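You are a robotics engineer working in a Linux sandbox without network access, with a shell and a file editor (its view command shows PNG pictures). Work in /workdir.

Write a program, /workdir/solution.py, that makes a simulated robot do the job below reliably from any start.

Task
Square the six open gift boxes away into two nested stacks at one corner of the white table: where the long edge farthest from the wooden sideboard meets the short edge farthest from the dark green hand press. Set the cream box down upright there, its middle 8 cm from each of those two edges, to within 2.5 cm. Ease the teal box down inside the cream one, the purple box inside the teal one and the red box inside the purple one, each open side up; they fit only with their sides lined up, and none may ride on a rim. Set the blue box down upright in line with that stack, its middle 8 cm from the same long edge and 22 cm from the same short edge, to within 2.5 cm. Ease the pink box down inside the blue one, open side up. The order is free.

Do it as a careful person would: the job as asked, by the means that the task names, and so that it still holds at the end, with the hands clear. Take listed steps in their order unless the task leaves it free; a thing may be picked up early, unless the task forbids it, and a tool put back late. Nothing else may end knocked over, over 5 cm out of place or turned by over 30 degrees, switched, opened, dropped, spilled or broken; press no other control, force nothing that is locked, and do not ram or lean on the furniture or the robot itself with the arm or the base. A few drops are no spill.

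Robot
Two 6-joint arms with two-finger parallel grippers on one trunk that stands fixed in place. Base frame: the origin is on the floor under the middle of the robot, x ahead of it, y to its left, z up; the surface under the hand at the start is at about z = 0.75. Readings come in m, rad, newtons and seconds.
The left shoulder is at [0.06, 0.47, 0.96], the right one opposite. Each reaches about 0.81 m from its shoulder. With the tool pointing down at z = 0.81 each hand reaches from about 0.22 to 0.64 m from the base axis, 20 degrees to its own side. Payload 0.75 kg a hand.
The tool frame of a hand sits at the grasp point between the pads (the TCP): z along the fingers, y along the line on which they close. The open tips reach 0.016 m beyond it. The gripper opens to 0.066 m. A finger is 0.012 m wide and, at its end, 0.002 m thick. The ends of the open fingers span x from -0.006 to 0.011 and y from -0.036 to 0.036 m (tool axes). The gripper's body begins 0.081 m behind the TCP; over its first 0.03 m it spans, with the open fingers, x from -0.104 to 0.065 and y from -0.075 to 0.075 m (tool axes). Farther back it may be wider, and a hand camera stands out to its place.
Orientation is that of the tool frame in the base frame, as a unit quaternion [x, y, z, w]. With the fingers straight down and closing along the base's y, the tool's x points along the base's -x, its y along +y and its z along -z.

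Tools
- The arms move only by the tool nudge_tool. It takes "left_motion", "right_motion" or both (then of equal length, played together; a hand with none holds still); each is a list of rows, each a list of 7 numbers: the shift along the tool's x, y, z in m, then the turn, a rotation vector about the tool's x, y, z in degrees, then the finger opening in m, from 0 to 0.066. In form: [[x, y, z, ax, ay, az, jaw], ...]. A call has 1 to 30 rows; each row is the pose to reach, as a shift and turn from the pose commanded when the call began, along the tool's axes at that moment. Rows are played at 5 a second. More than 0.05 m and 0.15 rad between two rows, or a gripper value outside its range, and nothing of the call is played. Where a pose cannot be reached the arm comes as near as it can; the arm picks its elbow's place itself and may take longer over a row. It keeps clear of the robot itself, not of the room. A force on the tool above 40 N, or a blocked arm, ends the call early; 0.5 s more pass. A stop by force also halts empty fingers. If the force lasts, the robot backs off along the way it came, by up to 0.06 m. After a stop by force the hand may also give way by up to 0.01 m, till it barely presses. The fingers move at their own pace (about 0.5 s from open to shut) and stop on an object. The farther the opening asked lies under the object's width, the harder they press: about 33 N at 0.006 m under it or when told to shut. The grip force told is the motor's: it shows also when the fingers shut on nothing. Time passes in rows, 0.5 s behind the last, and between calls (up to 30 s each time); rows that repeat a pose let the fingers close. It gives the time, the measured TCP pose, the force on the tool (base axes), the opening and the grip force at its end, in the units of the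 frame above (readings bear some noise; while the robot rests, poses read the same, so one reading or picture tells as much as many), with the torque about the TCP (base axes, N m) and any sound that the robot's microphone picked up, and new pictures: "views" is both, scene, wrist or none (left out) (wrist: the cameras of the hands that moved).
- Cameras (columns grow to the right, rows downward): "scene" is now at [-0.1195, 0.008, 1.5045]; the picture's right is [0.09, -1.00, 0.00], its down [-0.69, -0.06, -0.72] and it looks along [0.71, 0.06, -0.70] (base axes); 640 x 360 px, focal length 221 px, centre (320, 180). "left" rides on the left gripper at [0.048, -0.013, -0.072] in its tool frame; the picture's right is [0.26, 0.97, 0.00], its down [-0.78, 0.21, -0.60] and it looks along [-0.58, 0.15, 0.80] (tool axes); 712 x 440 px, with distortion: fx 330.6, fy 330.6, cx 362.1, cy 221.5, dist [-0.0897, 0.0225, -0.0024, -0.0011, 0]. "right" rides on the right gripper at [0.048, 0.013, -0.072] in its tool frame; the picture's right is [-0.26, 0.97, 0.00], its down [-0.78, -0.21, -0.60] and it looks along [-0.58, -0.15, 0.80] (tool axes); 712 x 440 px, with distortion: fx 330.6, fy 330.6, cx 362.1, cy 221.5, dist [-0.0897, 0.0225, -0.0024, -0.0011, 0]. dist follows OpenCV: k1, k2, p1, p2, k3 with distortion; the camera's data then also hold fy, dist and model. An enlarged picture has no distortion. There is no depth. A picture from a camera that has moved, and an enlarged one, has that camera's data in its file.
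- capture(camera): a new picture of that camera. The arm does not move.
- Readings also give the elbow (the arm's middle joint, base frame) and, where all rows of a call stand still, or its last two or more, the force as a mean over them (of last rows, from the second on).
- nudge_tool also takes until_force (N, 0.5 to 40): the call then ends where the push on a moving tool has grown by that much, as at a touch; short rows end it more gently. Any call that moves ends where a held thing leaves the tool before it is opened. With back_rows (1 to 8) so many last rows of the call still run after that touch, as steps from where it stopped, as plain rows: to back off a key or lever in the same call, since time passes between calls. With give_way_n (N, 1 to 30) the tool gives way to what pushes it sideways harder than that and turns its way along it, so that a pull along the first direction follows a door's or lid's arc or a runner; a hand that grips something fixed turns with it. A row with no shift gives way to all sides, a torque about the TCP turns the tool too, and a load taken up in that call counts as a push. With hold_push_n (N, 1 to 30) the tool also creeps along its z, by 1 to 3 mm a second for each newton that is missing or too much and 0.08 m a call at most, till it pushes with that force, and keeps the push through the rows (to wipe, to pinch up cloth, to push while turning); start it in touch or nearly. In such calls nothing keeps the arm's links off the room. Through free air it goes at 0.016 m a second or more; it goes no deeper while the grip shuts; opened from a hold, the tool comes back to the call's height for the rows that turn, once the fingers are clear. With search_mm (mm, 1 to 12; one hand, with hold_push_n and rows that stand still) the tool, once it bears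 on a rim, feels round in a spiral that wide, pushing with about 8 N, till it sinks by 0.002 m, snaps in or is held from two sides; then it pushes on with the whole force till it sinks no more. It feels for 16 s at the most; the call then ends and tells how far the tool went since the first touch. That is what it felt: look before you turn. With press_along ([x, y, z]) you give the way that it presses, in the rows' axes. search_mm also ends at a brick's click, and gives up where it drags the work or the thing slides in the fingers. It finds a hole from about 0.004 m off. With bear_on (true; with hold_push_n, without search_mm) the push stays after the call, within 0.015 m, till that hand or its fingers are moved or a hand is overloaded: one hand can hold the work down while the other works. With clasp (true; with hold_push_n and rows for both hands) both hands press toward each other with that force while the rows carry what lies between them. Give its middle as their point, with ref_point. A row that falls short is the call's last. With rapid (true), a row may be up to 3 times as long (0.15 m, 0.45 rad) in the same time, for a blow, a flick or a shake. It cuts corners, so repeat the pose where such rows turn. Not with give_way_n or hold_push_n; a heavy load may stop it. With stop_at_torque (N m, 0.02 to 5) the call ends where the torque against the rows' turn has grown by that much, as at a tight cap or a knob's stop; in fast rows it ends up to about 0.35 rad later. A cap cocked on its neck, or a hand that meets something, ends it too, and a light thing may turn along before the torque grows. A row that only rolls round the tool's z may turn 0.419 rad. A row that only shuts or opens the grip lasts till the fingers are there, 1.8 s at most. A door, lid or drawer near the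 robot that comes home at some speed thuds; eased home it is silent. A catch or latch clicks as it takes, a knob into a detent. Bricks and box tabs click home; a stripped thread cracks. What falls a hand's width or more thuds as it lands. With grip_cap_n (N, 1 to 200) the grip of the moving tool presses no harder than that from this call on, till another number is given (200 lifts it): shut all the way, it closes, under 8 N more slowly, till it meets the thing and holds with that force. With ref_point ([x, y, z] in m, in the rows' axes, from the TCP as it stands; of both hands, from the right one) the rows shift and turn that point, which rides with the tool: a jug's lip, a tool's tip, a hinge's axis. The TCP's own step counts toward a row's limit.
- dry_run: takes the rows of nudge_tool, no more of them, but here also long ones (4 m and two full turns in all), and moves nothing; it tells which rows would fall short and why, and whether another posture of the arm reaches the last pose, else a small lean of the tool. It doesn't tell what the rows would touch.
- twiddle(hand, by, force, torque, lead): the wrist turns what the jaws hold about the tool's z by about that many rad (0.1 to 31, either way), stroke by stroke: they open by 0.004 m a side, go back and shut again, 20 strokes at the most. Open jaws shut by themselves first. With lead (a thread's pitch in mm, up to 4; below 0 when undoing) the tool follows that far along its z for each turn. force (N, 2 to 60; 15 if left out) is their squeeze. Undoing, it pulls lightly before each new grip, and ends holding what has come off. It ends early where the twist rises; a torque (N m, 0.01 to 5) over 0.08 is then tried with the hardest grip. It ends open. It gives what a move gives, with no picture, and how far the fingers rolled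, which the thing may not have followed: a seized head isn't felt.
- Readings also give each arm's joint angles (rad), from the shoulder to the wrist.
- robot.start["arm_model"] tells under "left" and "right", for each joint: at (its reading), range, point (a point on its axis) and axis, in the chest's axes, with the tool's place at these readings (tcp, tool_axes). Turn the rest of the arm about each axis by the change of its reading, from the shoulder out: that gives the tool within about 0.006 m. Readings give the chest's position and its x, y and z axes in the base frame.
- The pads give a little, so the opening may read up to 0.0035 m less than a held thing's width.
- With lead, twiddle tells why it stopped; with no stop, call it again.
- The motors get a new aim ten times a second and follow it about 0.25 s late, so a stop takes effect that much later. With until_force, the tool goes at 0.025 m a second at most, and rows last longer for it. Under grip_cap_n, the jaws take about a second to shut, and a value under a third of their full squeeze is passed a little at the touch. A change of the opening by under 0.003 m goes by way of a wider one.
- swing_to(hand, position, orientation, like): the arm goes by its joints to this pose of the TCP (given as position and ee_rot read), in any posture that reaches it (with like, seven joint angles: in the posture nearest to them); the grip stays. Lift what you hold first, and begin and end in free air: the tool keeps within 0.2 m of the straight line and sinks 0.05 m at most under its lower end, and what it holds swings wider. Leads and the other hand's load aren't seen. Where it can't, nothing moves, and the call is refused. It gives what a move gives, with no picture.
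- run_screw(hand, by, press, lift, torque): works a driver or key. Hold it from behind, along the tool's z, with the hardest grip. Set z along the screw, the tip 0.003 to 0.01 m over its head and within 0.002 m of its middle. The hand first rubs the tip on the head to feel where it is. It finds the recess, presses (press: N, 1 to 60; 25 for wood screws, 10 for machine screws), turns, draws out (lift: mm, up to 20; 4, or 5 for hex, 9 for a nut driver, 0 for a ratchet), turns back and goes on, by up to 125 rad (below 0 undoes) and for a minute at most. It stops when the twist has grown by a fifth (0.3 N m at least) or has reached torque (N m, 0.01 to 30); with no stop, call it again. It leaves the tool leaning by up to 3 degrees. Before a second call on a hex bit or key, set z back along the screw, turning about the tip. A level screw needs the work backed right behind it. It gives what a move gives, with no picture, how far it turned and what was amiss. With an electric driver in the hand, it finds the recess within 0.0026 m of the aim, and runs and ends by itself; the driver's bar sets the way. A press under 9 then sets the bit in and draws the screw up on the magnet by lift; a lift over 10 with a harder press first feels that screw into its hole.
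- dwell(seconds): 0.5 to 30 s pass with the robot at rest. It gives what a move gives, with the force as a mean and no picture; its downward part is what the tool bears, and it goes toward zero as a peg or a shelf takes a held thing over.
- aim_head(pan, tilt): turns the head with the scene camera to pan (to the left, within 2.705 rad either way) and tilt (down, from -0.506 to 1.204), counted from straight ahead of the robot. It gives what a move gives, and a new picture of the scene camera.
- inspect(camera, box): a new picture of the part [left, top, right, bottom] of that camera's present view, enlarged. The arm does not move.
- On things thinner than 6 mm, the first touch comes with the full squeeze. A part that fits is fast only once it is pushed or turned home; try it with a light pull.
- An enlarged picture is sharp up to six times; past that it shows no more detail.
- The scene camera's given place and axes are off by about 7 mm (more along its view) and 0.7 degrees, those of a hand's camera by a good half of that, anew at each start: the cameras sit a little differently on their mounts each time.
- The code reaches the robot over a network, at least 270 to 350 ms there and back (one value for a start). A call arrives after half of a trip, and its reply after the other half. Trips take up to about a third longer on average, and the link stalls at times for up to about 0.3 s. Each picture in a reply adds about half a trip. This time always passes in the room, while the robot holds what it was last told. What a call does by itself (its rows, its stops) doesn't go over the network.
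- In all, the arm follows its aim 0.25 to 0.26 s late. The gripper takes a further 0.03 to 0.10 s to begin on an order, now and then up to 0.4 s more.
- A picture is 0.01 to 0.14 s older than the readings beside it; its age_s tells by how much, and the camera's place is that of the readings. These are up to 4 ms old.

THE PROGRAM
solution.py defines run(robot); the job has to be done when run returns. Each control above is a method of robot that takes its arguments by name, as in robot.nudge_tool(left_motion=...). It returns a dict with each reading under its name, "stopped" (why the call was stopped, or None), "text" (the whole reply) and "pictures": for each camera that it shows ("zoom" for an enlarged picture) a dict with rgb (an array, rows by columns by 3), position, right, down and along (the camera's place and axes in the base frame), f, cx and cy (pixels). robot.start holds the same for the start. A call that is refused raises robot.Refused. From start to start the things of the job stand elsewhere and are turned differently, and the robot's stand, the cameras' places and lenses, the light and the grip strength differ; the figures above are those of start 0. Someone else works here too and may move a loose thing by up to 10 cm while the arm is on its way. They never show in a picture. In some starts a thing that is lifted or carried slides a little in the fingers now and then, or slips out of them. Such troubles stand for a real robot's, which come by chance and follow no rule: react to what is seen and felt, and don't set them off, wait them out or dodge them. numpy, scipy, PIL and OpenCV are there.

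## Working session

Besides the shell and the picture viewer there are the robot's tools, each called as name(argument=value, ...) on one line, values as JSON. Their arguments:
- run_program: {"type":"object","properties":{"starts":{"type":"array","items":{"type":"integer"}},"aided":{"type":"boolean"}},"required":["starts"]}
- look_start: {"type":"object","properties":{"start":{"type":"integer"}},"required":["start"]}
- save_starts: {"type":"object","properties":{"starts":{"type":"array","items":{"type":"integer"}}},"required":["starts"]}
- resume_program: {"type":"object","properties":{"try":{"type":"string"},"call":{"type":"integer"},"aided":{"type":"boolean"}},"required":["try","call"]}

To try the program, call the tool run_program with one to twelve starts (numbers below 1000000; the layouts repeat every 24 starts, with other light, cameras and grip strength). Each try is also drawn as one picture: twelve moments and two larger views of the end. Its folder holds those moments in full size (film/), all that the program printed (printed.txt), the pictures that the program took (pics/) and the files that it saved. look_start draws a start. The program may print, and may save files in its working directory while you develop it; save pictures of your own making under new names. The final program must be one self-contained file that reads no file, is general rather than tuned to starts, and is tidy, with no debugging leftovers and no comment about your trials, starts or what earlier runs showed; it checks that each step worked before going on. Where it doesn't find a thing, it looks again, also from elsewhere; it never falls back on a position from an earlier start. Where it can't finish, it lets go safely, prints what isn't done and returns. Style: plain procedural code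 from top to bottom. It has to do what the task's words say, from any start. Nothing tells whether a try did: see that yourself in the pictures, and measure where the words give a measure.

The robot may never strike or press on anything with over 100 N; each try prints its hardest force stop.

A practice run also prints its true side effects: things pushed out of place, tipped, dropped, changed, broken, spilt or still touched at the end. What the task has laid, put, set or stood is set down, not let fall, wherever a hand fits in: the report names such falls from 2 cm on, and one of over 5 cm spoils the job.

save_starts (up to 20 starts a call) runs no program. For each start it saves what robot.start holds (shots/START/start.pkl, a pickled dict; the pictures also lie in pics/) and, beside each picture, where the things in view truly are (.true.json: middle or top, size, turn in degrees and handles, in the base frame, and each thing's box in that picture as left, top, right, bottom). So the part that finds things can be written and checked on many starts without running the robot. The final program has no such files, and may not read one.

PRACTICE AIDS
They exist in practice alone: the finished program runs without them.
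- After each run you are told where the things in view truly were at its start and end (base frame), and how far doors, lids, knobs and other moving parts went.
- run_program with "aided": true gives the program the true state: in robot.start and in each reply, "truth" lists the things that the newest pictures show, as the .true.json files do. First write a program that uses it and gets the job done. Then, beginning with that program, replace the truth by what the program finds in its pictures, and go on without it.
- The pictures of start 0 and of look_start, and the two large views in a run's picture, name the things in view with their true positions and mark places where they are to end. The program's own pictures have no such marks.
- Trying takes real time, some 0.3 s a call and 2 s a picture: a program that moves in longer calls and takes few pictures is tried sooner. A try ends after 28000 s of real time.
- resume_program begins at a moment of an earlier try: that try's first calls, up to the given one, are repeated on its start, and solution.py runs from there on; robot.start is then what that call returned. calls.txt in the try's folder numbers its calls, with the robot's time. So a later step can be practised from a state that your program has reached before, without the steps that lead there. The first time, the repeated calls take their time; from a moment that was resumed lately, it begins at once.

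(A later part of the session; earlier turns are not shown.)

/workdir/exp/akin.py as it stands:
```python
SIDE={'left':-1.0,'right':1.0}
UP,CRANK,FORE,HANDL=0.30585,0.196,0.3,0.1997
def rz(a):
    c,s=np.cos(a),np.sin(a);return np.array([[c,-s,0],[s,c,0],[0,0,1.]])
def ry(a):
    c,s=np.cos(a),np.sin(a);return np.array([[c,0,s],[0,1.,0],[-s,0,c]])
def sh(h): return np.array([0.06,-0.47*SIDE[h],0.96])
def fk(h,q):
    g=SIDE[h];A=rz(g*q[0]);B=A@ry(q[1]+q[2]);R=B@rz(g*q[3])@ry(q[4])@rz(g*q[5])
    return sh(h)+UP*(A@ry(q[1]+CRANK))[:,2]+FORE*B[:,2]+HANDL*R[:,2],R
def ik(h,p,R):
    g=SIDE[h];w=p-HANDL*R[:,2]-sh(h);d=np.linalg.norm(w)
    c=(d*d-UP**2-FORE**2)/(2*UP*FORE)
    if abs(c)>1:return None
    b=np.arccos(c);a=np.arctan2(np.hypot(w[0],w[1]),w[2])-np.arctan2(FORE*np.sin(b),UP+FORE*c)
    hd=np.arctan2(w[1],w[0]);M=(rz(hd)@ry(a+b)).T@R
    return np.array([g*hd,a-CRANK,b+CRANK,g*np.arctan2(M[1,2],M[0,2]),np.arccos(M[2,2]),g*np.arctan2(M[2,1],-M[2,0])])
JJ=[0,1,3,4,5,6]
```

View /workdir/v/a.png

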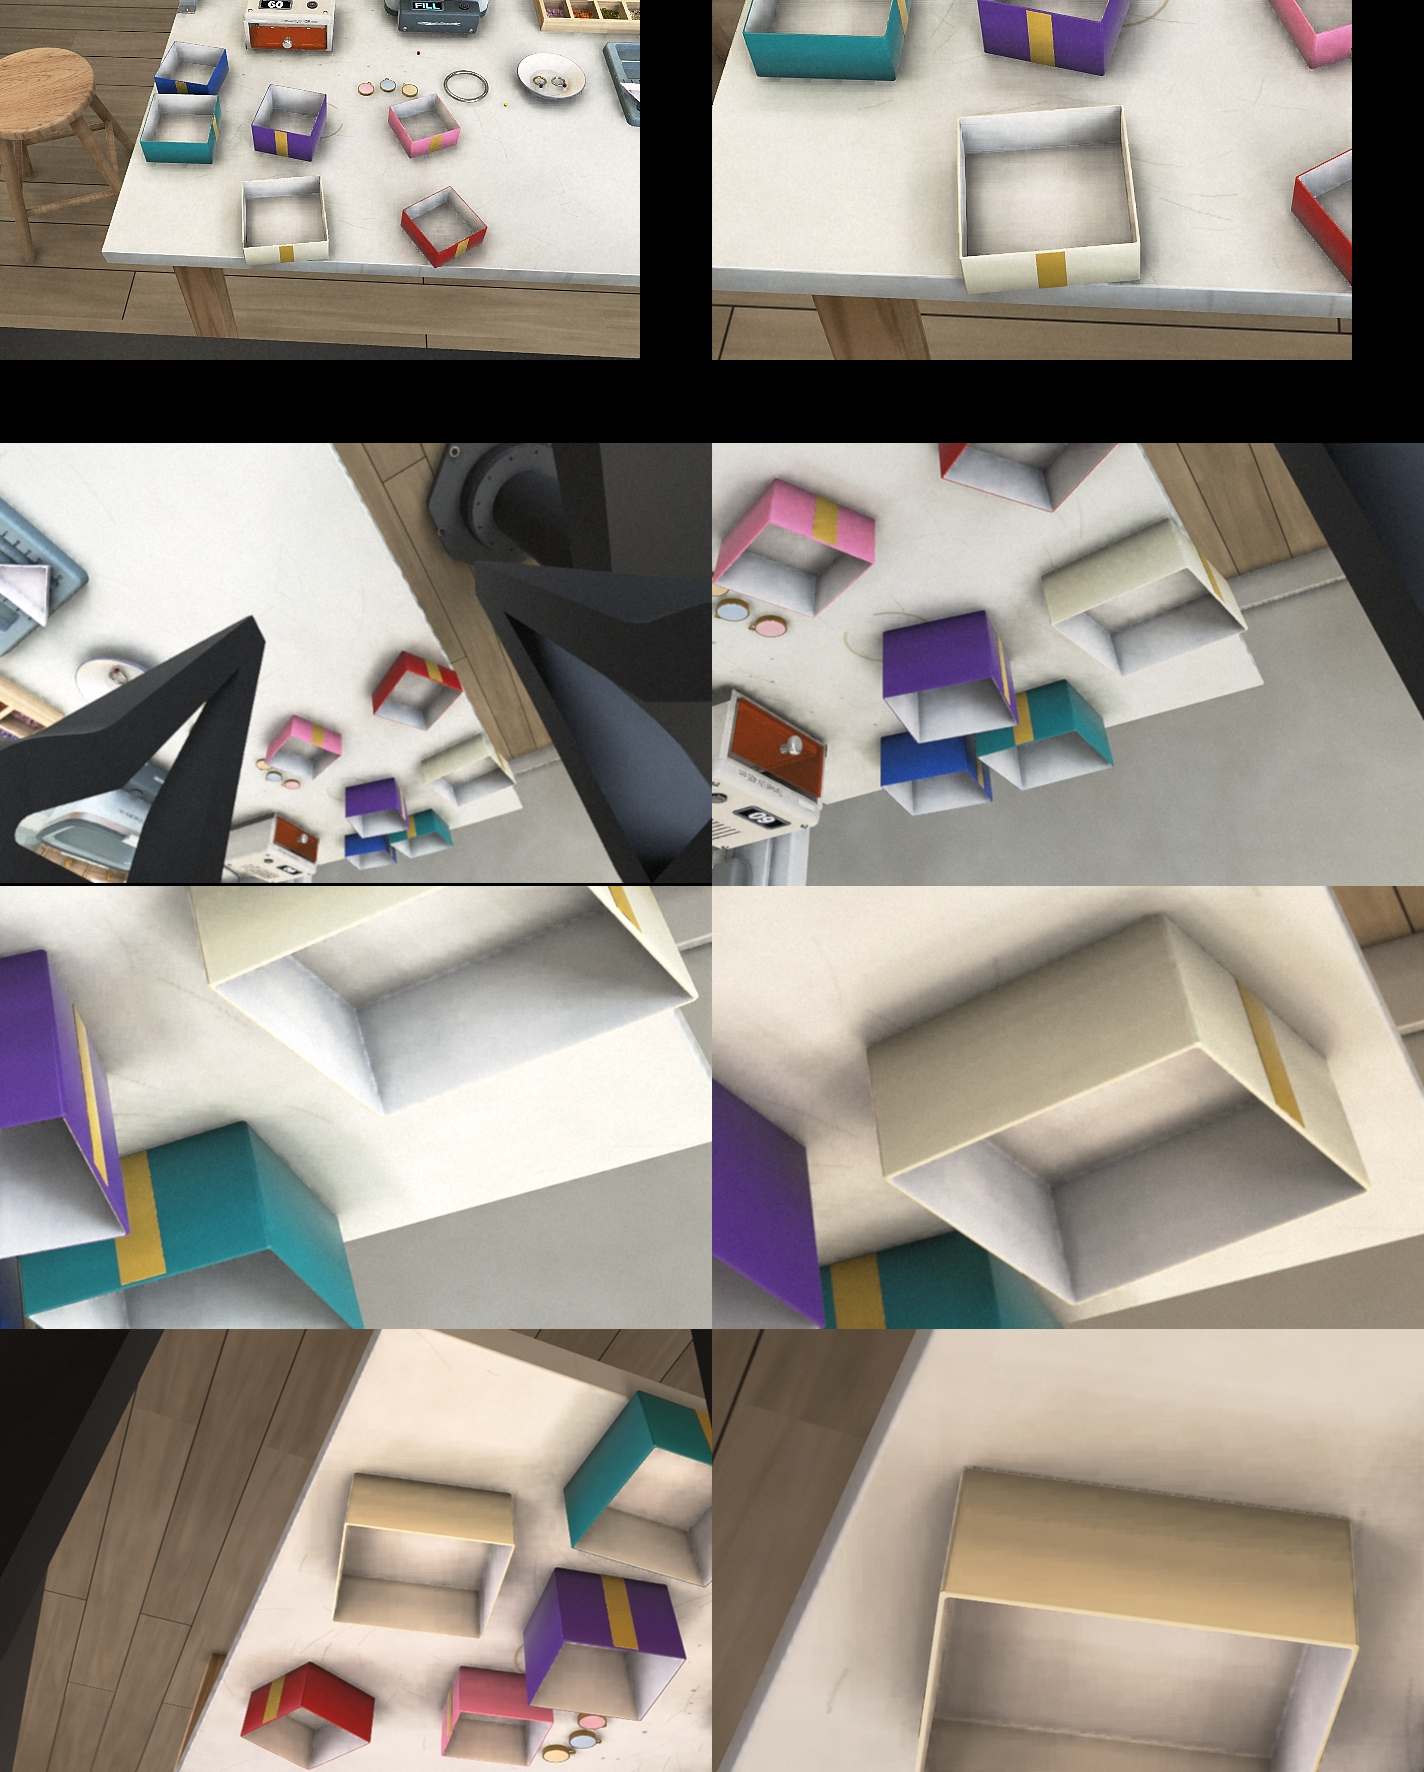

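```bash
cd /workdir; cat exp/base.py exp/akin.py > /tmp/t.py; cat >> /tmp/t.py <<'E'
import glob
def loads(h,q):
    # levers about each joint axis of elbow, wrist, tcp, and tool x
    g=SIDE[h];A=rz(g*q[0]);B=A@ry(q[1]+q[2]);C=B@rz(g*q[3]);p,R=fk(h,q)
    S=sh(h);E=S+UP*(A@ry(q[1]+CRANK))[:,2];W=E+FORE*B[:,2]
    ax=[np.array([0,0,g]),A[:,1],A[:,1],g*B[:,2],C[:,1],g*R[:,2]]
    t=lambda a,v:a@np.cross(v,[0,0,-1])
    return np.array([[t(a,E-S)*(i<2),t(a,W-E)*(i<3),t(a,p-W),t(a,R[:,0])*0.1] for i,a in enumerate(ax)])
D=[]
for f in sorted(glob.glob('runs/006_*/log.pkl')):
    L=pickle.load(open(f,'rb'))
    for h in SIDE:
        pq=None
        for tag,r,c in L:
            if h+'_joint angles' not in r or not c: continue
            q=np.array(r[h+'_joint angles'])[JJ];qc=ik(h,c[h][0],c[h][1])
            if tag=='j' and np.abs(qc-pqc).max()>1e-4: D.append((int(f.split('start')[1][0]),h,q,qc,q-pq,loads(h,q)))
            pq,pqc=q,qc
print(len(D))
import matplotlib
E
sed -i '$d' /tmp/t.py; cat >> /tmp/t.py <<'E'
for j in range(6):
    S=[d for d in D if abs(d[4][j])>0.006]
    y=np.array([d[2][j]-d[3][j] for d in S])*1e3;s=np.sign([d[4][j] for d in S]);Ld=np.array([d[5][j] for d in S]);st=np.array([d[0] for d in S]);hh=np.array([d[1] for d in S])
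    print('joint',j,len(S))
    for sg in (1,-1):
        m=s==sg;X=np.c_[np.ones(m.sum()),Ld[m]];c=np.linalg.lstsq(X,y[m],rcond=1e-6)[0];res=y[m]-X@c
        print('  dir',sg,'mean %.1f sd %.1f'%(y[m].mean(),y[m].std()),'coef',np.round(c,1),'res %.2f'%res.std(),'by start',np.round([res[st[m]==k].mean() for k in range(1,9)],1),'hand',np.round([res[hh[m]==k].mean() for k in SIDE],1))
pickle.dump(D,open('/tmp/D.pkl','wb'))
E
python3 /tmp/t.py; python3 -c "import matplotlib"
```

```text
480
joint 0 356
  dir 1 mean -2.6 sd 2.0 coef [-2.6  0.   0.   0.   0. ] res 1.97 by start [-0.   0.  -0.7  0.4  0.9 -0.1  0.1 -0.6] hand [-0.4  0.4]
  dir -1 mean 2.1 sd 1.7 coef [2.1 0.  0.  0.  0. ] res 1.73 by start [-0.6 -0.3  1.1  0.9 -0.5  0.2 -0.2 -0.4] hand [-0.2  0.1]
joint 1 248
  dir 1 mean 3.9 sd 3.3 coef [-6.9 29.3 21.7  4.3  4.4] res 2.63 by start [ 0.7 -0.7  0.3 -1.3  0.3  1.1  0.6 -1.1] hand [ 0. -0.]
  dir -1 mean 41.4 sd 6.4 coef [  0.8  80.1 101.4   8.1  14.5] res 2.60 by start [-0.9  0.1  0.   1.  -0.4 -0.1 -0.8  1. ] hand [-0.  0.]
joint 2 358
  dir 1 mean -0.2 sd 3.9 coef [-16.6   0.   62.5  11.5  17.8] res 3.84 by start [-0.2  1.9 -1.   0.6  0.5 -1.1 -0.4 -0.6] hand [ 0.1 -0.1]
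  dir -1 mean 12.1 sd 4.8 coef [ 23.    0.  -40.9  -7.3 -11.8] res 4.76 by start [-0.5 -1.6  0.3 -0.5  0.4 -1.   1.2  1.3] hand [ 0.3 -0.3]
joint 3 431
  dir 1 mean -2.9 sd 2.9 coef [ -2.6   0.    0.   59.6 -11.3] res 2.66 by start [ 0.7  0.  -0.9  0.4  0.7 -0.7  0.5 -0.5] hand [ 0.2 -0.2]
  dir -1 mean 2.6 sd 2.8 coef [  2.4   0.    0.   43.4 -14.8] res 2.46 by start [-0.1 -0.9 -0.1  0.2  0.6 -0.4  0.5  0.3] hand [-0.  0.]
joint 4 380
  dir 1 mean -2.5 sd 3.8 coef [ -3.2   0.    0.   24.3 -11.5] res 3.70 by start [-0.8  0.1  0.2  0.1 -0.5  0.6  0.3  0.1] hand [-0.1  0.1]
  dir -1 mean 4.3 sd 3.8 coef [  3.4  -0.    0.   12.6 -12.4] res 3.71 by start [ 0.  -0.3  0.1 -0.4  0.5 -0.2  0.2  0.2] hand [-0.4  0.4]
joint 5 406
  dir 1 mean -3.6 sd 3.6 coef [ -3.6   0.    0.    0.  -84.7] res 3.56 by start [-1.   0.5  0.5 -0.1  1.2  0.3 -0.9 -0.4] hand [-0.4  0.4]
  dir -1 mean 1.8 sd 2.9 coef [ 1.8  0.   0.   0.  -8.8] res 2.92 by start [ 1.  -0.3  0.2  0.1 -1.2  0.6  0.2 -0.7] hand [-0.1  0.1]Traceback (most recent call last):
  File "<string>", line 1, in <module>
    import matplotlib
ModuleNotFoundError: No module named 'matplotlib'
```

```bash
cd /workdir; mkdir -p src; cat > exp/col.py <<'E'
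import pickle,glob,numpy as np,cv2,json
np.set_printoptions(precision=2,suppress=True,linewidth=170)
def names(truth):
    out={};sm=[]
    for t in truth:
        n={'large':'cream','wide':'teal','tall':'purple','medium':'blue'}.get(t['name'].split()[0]) if 'gift' in t['name'] else None
        if n: out[n]=t
        elif t['name']=='small gift box': sm.append(t)
    sm.sort(key=lambda t:t['centre'][0])
    if len(sm)==2: out['red'],out['pink']=sm
    return out
def balance(rgb):
    im=rgb.astype(np.float32);px=im[::4,::4].reshape(-1,3);v=px.mean(1)
    ok=(v>np.percentile(v,55))&(px.max(1)<252)&(np.ptp(px,axis=1)<0.3*v)
    w=np.median(px[ok],0);return im/w,w
if __name__=='__main__':
  S={}
  for s in range(40):
    d=pickle.load(open(f'shots/{s}/start.pkl','rb'))
    T=names(json.load(open(f'shots/{s}/pics/000_scene.true.json'))['things'])
    for c in ('scene','left','right'):
        p=d['pictures'][c];im,w=balance(p['rgb'])
        tr=json.load(open(f'shots/{s}/pics/000_{c}.true.json'))['things']
        for n,t in T.items():
            for u in tr:
                if u.get('centre')==t['centre'] and 'box' in u and n!='cream':
                    l,tp,r,b=u['box'];x=im[max(tp,0):b,max(l,0):r].reshape(-1,3)
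                    a=x@[0.816,-0.408,-0.408];bb=x@[0,0.707,-0.707];m=np.hypot(a,bb);hue=np.degrees(np.arctan2(bb,a))%360
                    h0={'teal':180,'purple':270,'blue':222,'red':0,'pink':335}[n];dh=(hue-h0+180)%360-180
                    k=(m>0.1)&(abs(dh)<18)
                    if k.sum()>40:S.setdefault(n,[]).append([h0+np.median(dh[k]),np.median(m[k]),np.median(x[k].mean(1)),np.median(m[k]/x[k].mean(1))])
        S.setdefault('w'+c,[]).append(np.r_[w.mean(),w[0]/w[1],w[2]/w[1]])
  for n,v in S.items(): print(n,len(v),*np.percentile(v,[0,5,50,95,100],axis=0).T)
E
python3 exp/col.py
```

```text
teal 115 [178.08 184.52 187.03 189.78 192.8 ] [0.14 0.17 0.24 0.33 0.41] [0.25 0.31 0.44 0.67 0.78] [0.31 0.38 0.57 0.68 0.74]
purple 116 [253.1  256.89 260.58 264.81 267.55] [0.12 0.16 0.22 0.33 0.43] [0.3  0.35 0.46 0.64 0.91] [0.27 0.39 0.53 0.62 0.72]
blue 94 [220.85 223.77 225.16 227.33 229.84] [0.13 0.15 0.23 0.36 0.43] [0.23 0.27 0.4  0.7  0.96] [0.13 0.36 0.71 0.84 0.88]
red 93 [-1.8  -0.41  1.23  3.23  5.81] [0.15 0.17 0.24 0.37 0.42] [0.26 0.31 0.41 0.57 0.59] [0.27 0.31 0.58 1.   1.11]
pink 110 [325.48 331.32 337.93 343.87 346.74] [0.16 0.18 0.22 0.28 0.29] [0.52 0.62 0.71 0.85 0.91] [0.24 0.28 0.33 0.39 0.42]
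wscene 40 [135.67 143.93 176.83 206.73 208.67] [0.94 0.96 1.02 1.08 1.1 ] [0.87 0.89 0.94 0.98 1.01]
wleft 40 [140.67 153.22 172.33 197.83 201.67] [0.95 0.99 1.03 1.1  1.11] [0.87 0.87 0.92 0.98 1.  ]
wright 40 [169.   174.3  206.5  230.   232.67] [0.94 0.95 1.01 1.07 1.1 ] [0.88 0.89 0.94 1.   1.04]
```

```bash
cd /workdir; cat > src/a_head.py <<'E'
"""Square six open gift boxes away into two nested stacks at a corner of the table.

A box is wider than the gripper, so it is carried by a pinch on one wall. Boxes are found
by fitting their known shape to pictures. The hand's own camera guides each pinch; the head
camera and the camera of the idle hand together guide each box into its place.
Poses are 4 x 4 matrices; a box's pose is that of the middle of its underside.
"""
import cv2
import numpy as np
from scipy.spatial.transform import Rotation

TABLE_Z = 0.75
# Half width, height (m) and hue (degrees) of each box.
BOXES = {
    "cream": (0.0550, 0.042, 58), "teal": (0.0500, 0.047, 187), "purple": (0.0450, 0.057, 260),
    "red": (0.0400, 0.037, 1), "blue": (0.0450, 0.047, 225), "pink": (0.0400, 0.037, 338),
}
WALL, FLOOR, ROUNDING = 0.0025, 0.0035, 0.001
UP = np.array([0.0, 0.0, 1.0])
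SIDES = np.array([[1.0, 0, 0], [0, 1.0, 0], [-1.0, 0, 0], [0, -1.0, 0]])


# ---------------------------------------------------------------- geometry

def turn(axis, angle):
    """Rotation matrix about the x (0), y (1) or z (2) axis."""
    i, j = (axis + 1) % 3, (axis + 2) % 3
    rot = np.eye(3)
    rot[i, i] = rot[j, j] = np.cos(angle)
    rot[j, i] = np.sin(angle)
    rot[i, j] = -rot[j, i]
    return rot


def pose(position=(0, 0, 0), rotation=np.eye(3)):
    matrix = np.eye(4)
    matrix[:3, :3], matrix[:3, 3] = rotation, position
    return matrix


def upright(x, y, yaw, z=TABLE_Z):
    return pose((x, y, z), turn(2, yaw))


def apply(matrix, points):
    return points @ matrix[:3, :3].T + matrix[:3, 3]


def difference(a, b):
    """Shift and rotation vector that lead from pose a to pose b."""
    return np.r_[b[:3, 3] - a[:3, 3], Rotation.from_matrix(b[:3, :3] @ a[:3, :3].T).as_rotvec()]


def displaced(matrix, step):
    return pose(matrix[:3, 3] + step[:3], Rotation.from_rotvec(step[3:]).as_matrix() @ matrix[:3, :3])


def raised(matrix, height):
    return pose(matrix[:3, 3] + height * UP, matrix[:3, :3])


def yaw_of(matrix):
    return np.arctan2(matrix[1, 0] - matrix[0, 1], matrix[0, 0] + matrix[1, 1])


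def tilt_of(matrix):
    return np.arccos(np.clip(matrix[2, 2], -1, 1))


def square_angle(angle):
    """An angle between two squares, brought within 45 degrees."""
    return (angle + np.pi / 4) % (np.pi / 2) - np.pi / 4


def unit(vectors):
    return vectors / np.linalg.norm(vectors, axis=-1, keepdims=True)

E
cat > src/b_vision.py <<'E'

# ---------------------------------------------------------------- pictures

def camera_of(picture):
    """The pose that the robot reports for a picture's camera."""
    axes = np.column_stack([picture[k] for k in ("right", "down", "along")])
    return pose(picture["position"], Rotation.from_matrix(axes).as_matrix())


def make_view(picture, camera):
    """A white-balanced picture, with a mask that leaves out the black robot."""
    rgb = np.asarray(picture["rgb"], np.float32)
    pixels = rgb[::4, ::4].reshape(-1, 3)
    grey = pixels.mean(1)
    neutral = (np.ptp(pixels, axis=1) < 0.3 * grey) & (pixels.max(1) < 252) & (grey > 70)
    white = np.full(3, 200.0)
    if neutral.sum() > 50:
        white = np.median(pixels[neutral & (grey >= np.median(grey[neutral]))], axis=0)
    image = (rgb / white).astype(np.float32)
    smooth = cv2.blur(image, (3, 3))
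    dark = (smooth.max(2) < 0.34) & (np.ptp(smooth, axis=2) < 0.065)
    dark = cv2.morphologyEx(dark.astype(np.uint8), cv2.MORPH_OPEN, np.ones((7, 7), np.uint8))
    return {
        "camera": camera, "image": image, "f": picture["f"], "maps": {},
        "centre": np.array([picture["cx"], picture["cy"]]) - 0.5,
        "dist": np.asarray(picture.get("dist", np.zeros(5))),
        "free": 1 - cv2.dilate(dark, np.ones((7, 7), np.uint8)).astype(np.float32),
    }


def project(view, points):
    """Pixels (column, row) at which a view shows these points."""
    local = (points - view["camera"][:3, 3]) @ view["camera"][:3, :3]
    depth = np.maximum(local[..., 2], 1e-3)
    x, y = np.clip(local[..., 0] / depth, -3, 3), np.clip(local[..., 1] / depth, -3, 3)
    k1, k2, p1, p2 = view["dist"][:4]
    r2 = x * x + y * y
    radial = 1 + k1 * r2 + k2 * r2 * r2
    bent = [x * radial + 2 * p1 * x * y + p2 * (r2 + 2 * x * x),
            y * radial + 2 * p2 * x * y + p1 * (r2 + 2 * y * y)]
    return view["centre"] + view["f"] * np.stack(bent, -1)


def sample(image, pixels, border=cv2.BORDER_CONSTANT):
    """Values of an image at a two-dimensional array of pixels."""
    return cv2.remap(image, pixels.astype(np.float32), None, cv2.INTER_LINEAR, borderMode=border)


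def tint(colours, name):
    """How strongly white-balanced colours show the hue of a box."""
    hue = np.radians(BOXES[name][2])
    a = colours @ np.float32([0.816, -0.408, -0.408])
    b = colours @ np.float32([0.0, 0.707, -0.707])
    along, across = a * np.cos(hue) + b * np.sin(hue), b * np.cos(hue) - a * np.sin(hue)
    if name == "cream":
        return np.clip(along - 0.7 * np.abs(across), -0.03, 0.14).astype(np.float32)
    return np.maximum(along - 1.3 * np.abs(across), 0).astype(np.float32)


def edge_maps(view, name, blur):
    """Tint and brightness of a view, blurred, as two channels."""
    if (name, blur) not in view["maps"]:
        if name not in view["maps"]:
            view["maps"][name] = np.dstack([tint(view["image"], name), np.minimum(view["image"].mean(2), 1.5)])
        view["maps"][name, blur] = cv2.GaussianBlur(view["maps"][name], (0, 0), blur)
    return view["maps"][name, blur]


# ---------------------------------------------------------------- fitting boxes to pictures

def hidden_by(points, eye, name, at):
    """Which points lie behind a wall or the floor of this box, as seen from the eye."""
    half, height, _ = BOXES[name]
    back = np.linalg.inv(at)
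    start, ray = apply(back, points), apply(back, eye) - apply(back, points)
    hidden = np.zeros(len(points), bool)
    middle = half - WALL / 2
    for axis, level in ((0, middle), (0, -middle), (1, middle), (1, -middle), (2, FLOOR / 2)):
        t = (level - start[:, axis]) / np.where(np.abs(ray[:, axis]) < 1e-9, 1e-9, ray[:, axis])
        hit = start + t[:, None] * ray
        hidden |= ((t > 0) & (t < 1) & (np.abs(hit[:, :2]).max(1) < half + 0.001)
                   & (hit[:, 2] > -0.001) & (hit[:, 2] < height + 0.0015))
    return hidden


def outline(view, name, at, others):
    """Visible points where the box's coloured paper ends in this view.

    Returns the points, their pixels, the direction in the picture that leads off the paper,
    and whether each lies on the rim.
    """
    half, height, _ = BOXES[name]
    eye = view["camera"][:3, 3]
    local_eye = apply(np.linalg.inv(at), eye)
    facing = SIDES @ local_eye > half
    inset, spread = half - ROUNDING, np.linspace(-0.93, 0.93, 16)[:, None]
    edges = []
    for k, out in enumerate(SIDES):
        along = SIDES[(k + 1) % 4]
        line = inset * (out + spread * along)
        rim = line + (height - ROUNDING) * UP
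        if local_eye[2] > height:
            edges.append((rim, along, -out, True))
        if facing[k] != (local_eye[2] > height) or (facing[k] and name == "cream"):
            edges.append((rim, along, out if local_eye[2] > height else UP, True))
        if facing[k] != (local_eye[2] < 0):
            edges.append((line + ROUNDING * UP, along, out - UP, False))
        if facing[k] != facing[(k + 1) % 4]:
            corner = inset * (out + along) + height * np.linspace(0.1, 0.9, 7)[:, None] * UP
            edges.append((corner, UP, out + along, False))
    axis_points = np.vstack([edge[0] for edge in edges])
    tangent, away, on_rim = (np.repeat([edge[i] for edge in edges], [len(edge[0]) for edge in edges], 0)
                             for i in (1, 2, 3))
    normal = unit(np.cross(tangent, local_eye - axis_points))
    normal *= np.sign((normal * away).sum(1))[:, None]
    points = apply(at, axis_points + ROUNDING * normal)
    pixels = project(view, points)
    run = unit(project(view, points + 1e-4 * tangent @ at[:3, :3].T) - pixels + 1e-12)
    off = run[:, ::-1] * (1, -1)
    off *= np.sign((off * (project(view, points + 1e-4 * normal @ at[:3, :3].T) - pixels)).sum(1))[:, None]
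    seen = (points - eye) @ view["camera"][:3, 2] > 0.02
    for other, other_at in others.items():
        if other != name:
            seen &= ~hidden_by(points, eye, other, other_at)
    return points[seen], pixels[seen], off[seen], on_rim[seen]


def edge_response(view, name, before, after, on_rim, blur):
    """Strength of the step off the box's paper between two arrays of pixels; about 1 for a clear edge."""
    maps = edge_maps(view, name, blur)
    drop = sample(maps, before, cv2.BORDER_REPLICATE) - sample(maps, after, cv2.BORDER_REPLICATE)
    if name == "cream":
        light = np.where(on_rim[:, None], drop[..., 1], 0.6 * np.abs(drop[..., 1]))
        strength = (drop[..., 0] + 0.3 * light) / 0.03
    else:
        strength = drop[..., 0] / 0.045
    return np.maximum(strength, 0) * (sample(view["free"], (before + after) / 2) > 0.99)


def measure_edges(view, name, at, others, reach):
    """For each visible outline point, the offset in pixels to the edge found near it."""
    points, pixels, off, on_rim = outline(view, name, at, others)
    if len(points):
        usable = sample(view["free"], pixels[None])[0] > 0.99
        points, pixels, off, on_rim = points[usable], pixels[usable], off[usable], on_rim[usable]
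    if not len(points):
        return points, off, np.zeros(0), np.zeros(0)
    blur = 0.7 if reach < 3 else 1.2 if reach < 8 else 2.0
    offsets = np.linspace(-2.5, 2.5, 31) * max(reach, 1.5)
    middle = pixels[:, None] + offsets[:, None] * off[:, None]
    half_step, run = (0.4 + 0.6 * blur) * off[:, None], (off[:, ::-1] * (1, -1))[:, None]
    response = np.mean([edge_response(view, name, middle + s * run - half_step, middle + s * run + half_step,
                                      on_rim, blur) for s in (-3, -1.5, 0, 1.5, 3)], axis=0)
    left, centre, right = response[:, :-2], response[:, 1:-1], response[:, 2:]
    merit = np.tanh(centre) * np.exp(-0.5 * (offsets[1:-1] / reach) ** 2) * (centre > left) * (centre >= right)
    best = np.arange(len(points)), merit.argmax(1)
    bend = np.minimum(left[best] - 2 * centre[best] + right[best], -1e-6)
    fine = np.clip(0.5 * (left[best] - right[best]) / bend, -0.5, 0.5)
    offset = offsets[1:-1][best[1]] + fine * (offsets[1] - offsets[0])
    weight = np.tanh(centre[best]) ** 2 * (merit[best] > 0) / (1 + (offset / (0.7 * reach)) ** 2) ** 2
    return points, off, offset, weight


def refine(views, boxes, box_play, camera_play, reaches, fixed=()):
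    """Move boxes and cameras, in place, until the outlines lie on the pictures' edges.

    box_play (by name) and camera_play (one for each view) hold six standard deviations, three
    for a shift and three for a turn. Boxes named in fixed are measured, but stay as they are.
    """
    names = list(box_play)
    play = np.maximum(np.concatenate([box_play[n] for n in names] + list(camera_play)), 1e-6)
    prior = [boxes[n] for n in names] + [view["camera"] for view in views]
    for reach in reaches:
        now = [boxes[n] for n in names] + [view["camera"] for view in views]
        normal = np.diag(play ** -2.0)
        pull = np.concatenate([difference(a, b) for a, b in zip(now, prior)]) / play ** 2
        for v, view in enumerate(views):
            eye, axes = view["camera"][:3, 3], view["camera"][:3, :3]
            for name in names + list(fixed):
                points, off, offset, weight = measure_edges(view, name, boxes[name], boxes, reach)
                local = (points - eye) @ axes
                slope = np.column_stack([off, -(off * local[:, :2]).sum(1) / local[:, 2]])
                slope = view["f"] / local[:, 2:] * slope @ axes.T
                rows = np.zeros((len(points), len(play)))
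                c = 6 * (len(names) + v)
                rows[:, c:c + 6] = -np.hstack([slope, np.cross(points - eye, slope)])
                if name in box_play:
                    b = 6 * names.index(name)
                    rows[:, b:b + 6] = np.hstack([slope, np.cross(points - boxes[name][:3, 3], slope)])
                weighted = rows.T * weight / max(reach, 1.0) ** 2
                normal += weighted @ rows
                pull += weighted @ offset
        steps = np.linalg.solve(normal, pull).reshape(-1, 6)
        for name, step in zip(names, steps):
            boxes[name] = displaced(boxes[name], step)
        for view, step in zip(views, steps[len(names):]):
            view["camera"] = displaced(view["camera"], step)


def agreement(view, name, boxes):
    """The share of the box's visible outline that lies on edges, and how many points are visible."""
    weight = measure_edges(view, name, boxes[name], boxes, 2.0)[3]
    return (float(np.mean(weight > 0.12)) if len(weight) else 0.0), len(weight)


def best_shift(view, names, boxes, span, stride=3):
    """The shift of the picture, in pixels, that brings the outlines of these boxes onto edges."""
    steps = np.arange(-(span // stride), span // stride + 1) * stride
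    shifts = np.stack(np.meshgrid(steps, steps), -1).reshape(-1, 2)
    score = np.zeros(len(shifts))
    for name in names:
        _, pixels, off, on_rim = (part[::2] for part in outline(view, name, boxes[name], boxes))
        if len(pixels):
            middle, half_step = pixels[:, None] + shifts, 2.0 * off[:, None]
            score += np.tanh(edge_response(view, name, middle - half_step, middle + half_step, on_rim, 2.0)).sum(0)
    return shifts[score.argmax()], score.max()


def aim_camera(view, names, boxes, span, rolls=(0.0,)):
    """Coarsely turn a view's camera, in place, so that it shows these boxes where they are seen."""
    given, trials = view["camera"], []
    target = np.mean([boxes[n][:3, 3] for n in names], axis=0)
    sight = unit(target - given[:3, 3])
    for roll in rolls:
        view["camera"] = displaced(given, np.r_[0, 0, 0, roll * sight])
        trials.append((*best_shift(view, names, boxes, span), view["camera"]))
    shift, _, view["camera"] = max(trials, key=lambda trial: trial[1])
    local = sight @ view["camera"][:3, :3]
    seen = unit(local / local[2] + np.r_[shift / view["f"], 0]) @ view["camera"][:3, :3].T
    view["camera"] = displaced(view["camera"], np.r_[0, 0, 0, np.cross(seen, sight)])

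E
cat > src/c_find.py <<'E'

# ---------------------------------------------------------------- finding the boxes and the table's corner

CELL = 0.002
GRID = np.stack(np.meshgrid(np.arange(0.12, 0.92, CELL), np.arange(-0.48, 0.52, CELL), indexing="ij"), -1)
ON_TABLE = np.array([0.02, 0.02, 0, 0, 0, 0.2])
IN_HAND = np.array([0.02, 0.02, 0.02, 0.15, 0.15, 0.15])
STILL = np.zeros(6)
COARSE, FINE = (6, 6, 4, 4, 2.5, 2.5, 1.5, 1.5), (2.5, 2.5, 1.5, 1.5)


def from_above(view, image, z):
    """The level z as it would look from straight above, on the grid."""
    return sample(image, project(view, np.dstack([GRID, np.full(GRID.shape[:2], z)])), cv2.BORDER_REPLICATE)


def paper_share(view, name, at, others):
    """The share of the box's visible outer walls that shows its colour."""
    half, height, _ = BOXES[name]
    eye = view["camera"][:3, 3]
    facing = SIDES @ unit(apply(np.linalg.inv(at), eye))
    points = apply(at, np.array([half * (SIDES[k] + s * SIDES[(k + 1) % 4]) + z * height * UP
                                 for k in range(4) if facing[k] > min(0.2, 0.9 * facing.max())
                                 for s in (-0.8, -0.55, -0.3, 0.3, 0.55, 0.8) for z in (0.3, 0.55, 0.8)]))
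    pixels = project(view, points)[None]
    seen = sample(view["free"], pixels)[0] > 0.99
    for other, other_at in others.items():
        if other != name:
            seen &= ~hidden_by(points, eye, other, other_at)
    colours = sample(view["image"], pixels)[0][seen]
    strength = tint(colours, name) / (colours.mean(1) + 0.05)
    if name == "cream":
        good = (strength > 0.02) & (np.ptp(colours, axis=1) < 0.4 * colours.mean(1))
    elif name in ("red", "pink"):
        good = (strength > 0.12) & ((colours[:, 1] < 0.4 * colours[:, 0]) == (name == "red"))
    else:
        good = strength > 0.15
    return good.sum() / max(len(good), 6)


def rim_candidates(view, name, z):
    """Upright poses at the level z whose rim runs along edges of the picture."""
    half, height, _ = BOXES[name]
    top = from_above(view, cv2.GaussianBlur(view["image"], (0, 0), 0.6), z + height)
    gx, gy = cv2.Sobel(top, cv2.CV_32F, 0, 1) / 8, cv2.Sobel(top, cv2.CV_32F, 1, 0) / 8
    power = cv2.blur((gx * gx + gy * gy).sum(2), (3, 3)) + 0.03 ** 2
    cos2 = cv2.blur((gx * gx - gy * gy).sum(2), (3, 3)) / power
    sin2 = cv2.blur((2 * gx * gy).sum(2), (3, 3)) / power
    size = int(1.5 * half / CELL)
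    x, y = CELL * np.mgrid[-size:size + 1, -size:size + 1]
    yaws, scores = np.radians(np.arange(0, 90, 5)), []
    for yaw in yaws:
        u, v = np.abs(x * np.cos(yaw) + y * np.sin(yaw)), np.abs(y * np.cos(yaw) - x * np.sin(yaw))
        kernel = np.exp(-0.5 * ((np.maximum(u, v) - half + WALL / 2) / CELL) ** 2) * np.sign(u - v)
        scores.append(cv2.filter2D(cos2 * np.float32(np.cos(2 * yaw)) + sin2 * np.float32(np.sin(2 * yaw)), -1,
                                   (kernel / np.abs(kernel).sum()).astype(np.float32)))
    best, which = np.max(scores, 0), np.argmax(scores, 0)
    peaks = np.argwhere((best >= cv2.dilate(best, np.ones((7, 7), np.uint8))) & (best > 0.1))
    peaks = sorted(map(tuple, peaks), key=lambda peak: -best[peak])[:80]
    return [(best[peak], upright(*GRID[peak], yaws[which[peak]], z)) for peak in peaks]


def find_box(view, name, others, z=TABLE_Z):
    """The pose of a box that stands upright anywhere at the level z, or None."""
    ranked = sorted(((score * paper_share(view, name, at, others), at) for score, at in rim_candidates(view, name, z)),
                    key=lambda candidate: -candidate[0])
    best_quality, best = 0.3, None
    for score, at in ranked[:4]:
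        if score > 0.03:
            boxes = {**others, name: at}
            refine([view], boxes, {name: ON_TABLE}, [STILL], COARSE[2:])
            share, count = agreement(view, name, boxes)
            quality = share * min(count / 60, 1) * paper_share(view, name, boxes[name], others)
            if quality > best_quality:
                best_quality, best = quality, boxes[name]
    return best


def strongest_line(response, axis, spans):
    """Offset (m) and angle of the line across this axis along which the response sums highest."""
    best = (-np.inf, 0.0, 0.0, None)
    across = GRID[:, 0, 0] if axis == 0 else GRID[0, :, 1]
    for angle in np.radians(np.arange(-10, 10.1, 0.25)):
        line = across[:, None] + np.tan(angle) * spans
        x, y = (line, spans + 0 * line) if axis == 0 else (spans + 0 * line, line)
        sums = sample(response, (np.dstack([y, x]) - GRID[0, 0, ::-1]) / CELL).mean(1)
        if sums.max() > best[0]:
            best = (sums.max(), across[sums.argmax()], angle, sums)
    return best


def find_corner(view):
    """Pose of the table's near left corner, x along the short edge and y along the long one, or None.

    The robot stands at the long edge away from the sideboard, with the hand press far to its right.
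    """
    top = from_above(view, cv2.GaussianBlur(view["image"], (0, 0), 0.8), TABLE_Z)
    free = from_above(view, view["free"], TABLE_Z)
    white = np.clip(top[..., 2] - 1.5 * np.maximum(top[..., 0] - top[..., 2], 0), 0.05, 1.2)
    rise_x = np.clip(np.gradient(np.log(white), axis=0), -0.15, 0.15) * free
    fall_y = np.clip(-np.gradient(np.log(white), axis=1), -0.15, 0.15) * free
    front_score, front, front_angle, _ = strongest_line(rise_x, 0, np.arange(-0.3, 0.2, CELL))
    depth = np.arange(front + 0.04, front + 0.42, CELL)
    left_score, left, left_angle, _ = strongest_line(fall_y, 1, depth)
    if min(front_score, left_score) < 0.04 or abs(front_angle + left_angle) > np.radians(3):
        return None
    # The line against the floor is the lower edge of the top's front face; the upper edge lies just behind it.
    behind, spans = np.arange(0.008, 0.04, CELL / 2), np.arange(-0.3, left - 0.03, CELL)
    x = front + behind[:, None] + np.tan(front_angle) * spans
    profile = np.median(sample(top.mean(2), (np.dstack([spans + 0 * x, x]) - GRID[0, 0, ::-1]) / CELL), axis=1)
    front += behind[np.abs(np.gradient(profile)).argmax()]
    corner = np.linalg.solve([[1, -np.tan(front_angle)], [-np.tan(left_angle), 1]], [front, left])
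    return upright(*corner, (left_angle - front_angle) / 2)

E
cat > dev.py <<'E'
import pickle,glob,sys,time,numpy as np,cv2
np.set_printoptions(precision=2,suppress=True,linewidth=190)
for _f in sorted(glob.glob('/workdir/src/*.py')): exec(compile(open(_f).read(),_f,'exec'))
def tnames(truth):
    out={};sm=[]
    for t in truth:
        n={'large':'cream','wide':'teal','tall':'purple','medium':'blue'}.get(t['name'].split()[0]) if 'gift' in t['name'] else None
        if n: out[n]=t
        elif t['name']=='small gift box': sm.append(t)
    sm.sort(key=lambda t:t['centre'][0])
    if len(sm)==2: out['red'],out['pink']=sm
    return {n:upright(t['centre'][0],t['centre'][1],np.radians(t['yaw'])) for n,t in out.items()}
def draw(view,boxes,scale=1,names=None):
    im=np.clip(view['image']*190,0,255).astype(np.uint8)[...,::-1].copy()
    im[view['free']<0.5,0]=90
    im=cv2.resize(im,None,fx=scale,fy=scale,interpolation=cv2.INTER_CUBIC)
    for n in (names or boxes):
        P,off,o,w=measure_edges(view,n,boxes[n],boxes,2.0)
        for p,ww in zip(project(view,P),w):
            cv2.circle(im,tuple(np.round(((p+0.5)*scale-0.5)*16).astype(int)),20,(0,255,0) if ww>0.12 else (0,0,255),-1,cv2.LINE_AA,4)
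    return im
def tile(ims,cols,out):
    h=max(i.shape[0] for i in ims);w=max(i.shape[1] for i in ims);M=np.zeros((h*((len(ims)+cols-1)//cols),w*cols,3),np.uint8)
    for k,i in enumerate(ims):M[k//cols*h:k//cols*h+i.shape[0],k%cols*w:k%cols*w+i.shape[1]]=i
    cv2.imwrite(out,M)
E
cat > t1.py <<'E'
from dev import *
ims=[]
for s in range(1,9):
    L=pickle.load(open(f'runs/006_start{s}/log.pkl','rb'));P={t:r for t,r,c in L}
    T=tnames(P['head']['truth']);p=P['over']['pictures']['zoom'];t0=time.time()
    v=make_view(p,camera_of(p));B={}
    for n in ['red','pink','purple','teal','blue','cream']:
        a=find_box(v,n,B)
        if a is not None:B[n]=a
    t1=time.time()
    refine([v],B,{n:ON_TABLE for n in B},[np.array([0,0,0.01,0.015,0.015,0])],COARSE[2:]+FINE)
    c=find_corner(v)
    st=[t for t in P['head']['truth'] if t['name'].startswith('table')]
    print(s,'%.1f %.1f'%(t1-t0,time.time()-t1),'cam',difference(camera_of(p),v['camera'])*[1e3,1e3,1e3,57,57,57],'corner',None if c is None else ((c[:2,3]-st[0]['top'][:2]-[-0.13,0.98])*1e3 if st else c[:2,3],round(np.degrees(yaw_of(c)),2)))
    print('   ',' | '.join('%s %.1f %.1f %.1f a%.2f p%.2f'%(n[:2],*(B[n][:2,3]-T[n][:2,3])*1e3,np.degrees(square_angle(yaw_of(B[n])-yaw_of(T[n]))),agreement(v,n,B)[0],paper_share(v,n,B[n],B)) for n in B if n in T))
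    ims.append(draw(v,B))
tile(ims[:6],2,'v/a.png')
E
python3 t1.py
```

```text
1 1.8 0.3 cam [ 0.   -0.    2.09  0.54  0.48 -0.  ] corner (array([26.  , -1.32]), np.float64(0.63))
    re -4.4 1.5 0.3 a0.85 p0.81 | pi -4.9 2.1 0.4 a0.65 p1.00 | pu -5.9 1.7 0.2 a0.42 p1.00 | te -6.0 1.4 0.2 a0.54 p1.00 | bl -7.1 1.4 0.7 a0.61 p0.91 | cr -4.9 1.4 0.1 a0.80 p0.94
2 1.6 0.3 cam [-0.   -0.   10.17  0.4   0.36 -0.  ] corner (array([-7.  , -2.82]), np.float64(-0.25))
    re -8.0 -1.5 -0.6 a0.89 p0.81 | pi -9.6 -2.4 -0.5 a0.66 p1.00 | pu -9.4 -3.6 0.2 a0.58 p1.00 | te -8.8 -4.6 0.5 a0.59 p0.92 | bl -11.1 -5.6 0.5 a0.61 p1.00 | cr -7.6 -2.1 -0.7 a0.84 p0.94
3 1.7 0.3 cam [-0.   -0.   -2.76  0.17  0.19  0.  ] corner (array([-13.  ,   3.67]), np.float64(-0.25))
    re -12.9 3.4 0.2 a0.77 p1.00 | pi -13.7 2.5 -0.2 a0.64 p0.94 | pu -14.6 2.1 -0.0 a0.37 p1.00 | te -13.7 1.1 0.6 a0.54 p1.00 | bl -16.1 1.4 -0.8 a0.49 p1.00 | cr -13.2 2.5 -0.5 a0.75 p0.92
4 1.6 0.3 cam [ 0.    0.   -2.26  0.01  0.37  0.  ] corner (array([-5.56, -0.4 ]), np.float64(-0.5))
    re -10.1 0.3 0.2 a0.95 p0.64 | pi -10.3 -0.8 -0.4 a0.68 p1.00 | pu -8.6 -1.5 -0.7 a0.44 p1.00 | te -6.5 -1.4 -0.3 a0.48 p0.97 | bl -7.7 -2.0 -0.2 a0.70 p1.00 | cr -7.9 -0.6 -0.3 a0.80 p1.00
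5 1.6 0.2 cam [-0.   -0.    6.2   0.74  0.24  0.  ] corner (array([13., -6.]), np.float64(0.0))
    re -3.3 -4.1 -0.1 a0.73 p1.00 | pi -3.7 -4.7 0.4 a0.73 p0.97 | pu -3.8 -6.1 -0.3 a0.49 p1.00 | bl -5.7 -9.1 0.1 a0.74 p1.00 | cr -2.8 -4.5 -0.9 a0.87 p1.00
6 1.6 0.3 cam [-0.   -0.   11.44  0.1   0.39  0.  ] corner (array([-3.,  0.]), np.float64(0.0))
    re -3.5 2.3 0.8 a0.84 p1.00 | pi -5.1 2.6 0.4 a0.58 p0.97 | pu -5.8 1.6 1.4 a0.63 p1.00 | te -6.9 0.2 1.0 a0.58 p0.86 | bl -9.0 1.0 1.3 a0.67 p1.00 | cr -4.7 1.0 0.3 a0.60 p1.00
7 1.8 0.3 cam [ 0.   -0.    2.57  0.31  0.47  0.  ] corner (array([-5., 24.]), np.float64(0.0))
    re -4.2 -2.5 0.4 a0.92 p1.00 | pi -5.1 -3.7 0.4 a0.82 p1.00 | pu -5.8 -4.3 0.0 a0.49 p1.00 | te -5.2 -5.3 0.6 a0.49 p0.89 | bl -6.5 -5.4 -0.2 a0.60 p1.00 | cr -4.8 -3.5 -0.3 a0.91 p1.00
8 1.8 0.3 cam [ 0.    0.    8.92  0.07  0.54 -0.  ] corner (array([19.,  2.]), np.float64(0.0))
    re -3.4 2.6 0.2 a0.94 p0.61 | pi -5.3 1.9 0.5 a0.79 p1.00 | pu -5.0 0.1 -0.5 a0.46 p1.00 | te -4.5 0.2 -1.1 a0.44 p0.94 | bl -6.9 -0.7 0.0 a0.56 p1.00 | cr -3.3 1.3 0.1 a0.86 p1.00
```

```bash
cd /workdir; cat > t2.py <<'E'
from dev import *
ims=[]
for s in (1,5):
    L=pickle.load(open(f'runs/006_start{s}/log.pkl','rb'));P={t:r for t,r,c in L}
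    T=tnames(P['head']['truth']);p=P['over']['pictures']['zoom']
    v=make_view(p,camera_of(p));B=dict(T);aim_camera(v,list(B),B,21)
    refine([v],B,{n:ON_TABLE for n in B},[np.array([0,0,0.01,0.015,0.015,0])],COARSE[2:]+FINE)
    ims.append(draw(v,B,3)[60:960,250:1550])
tile(ims,1,'v/a.png')
E
python3 t2.py
```

```text
(no output)
```

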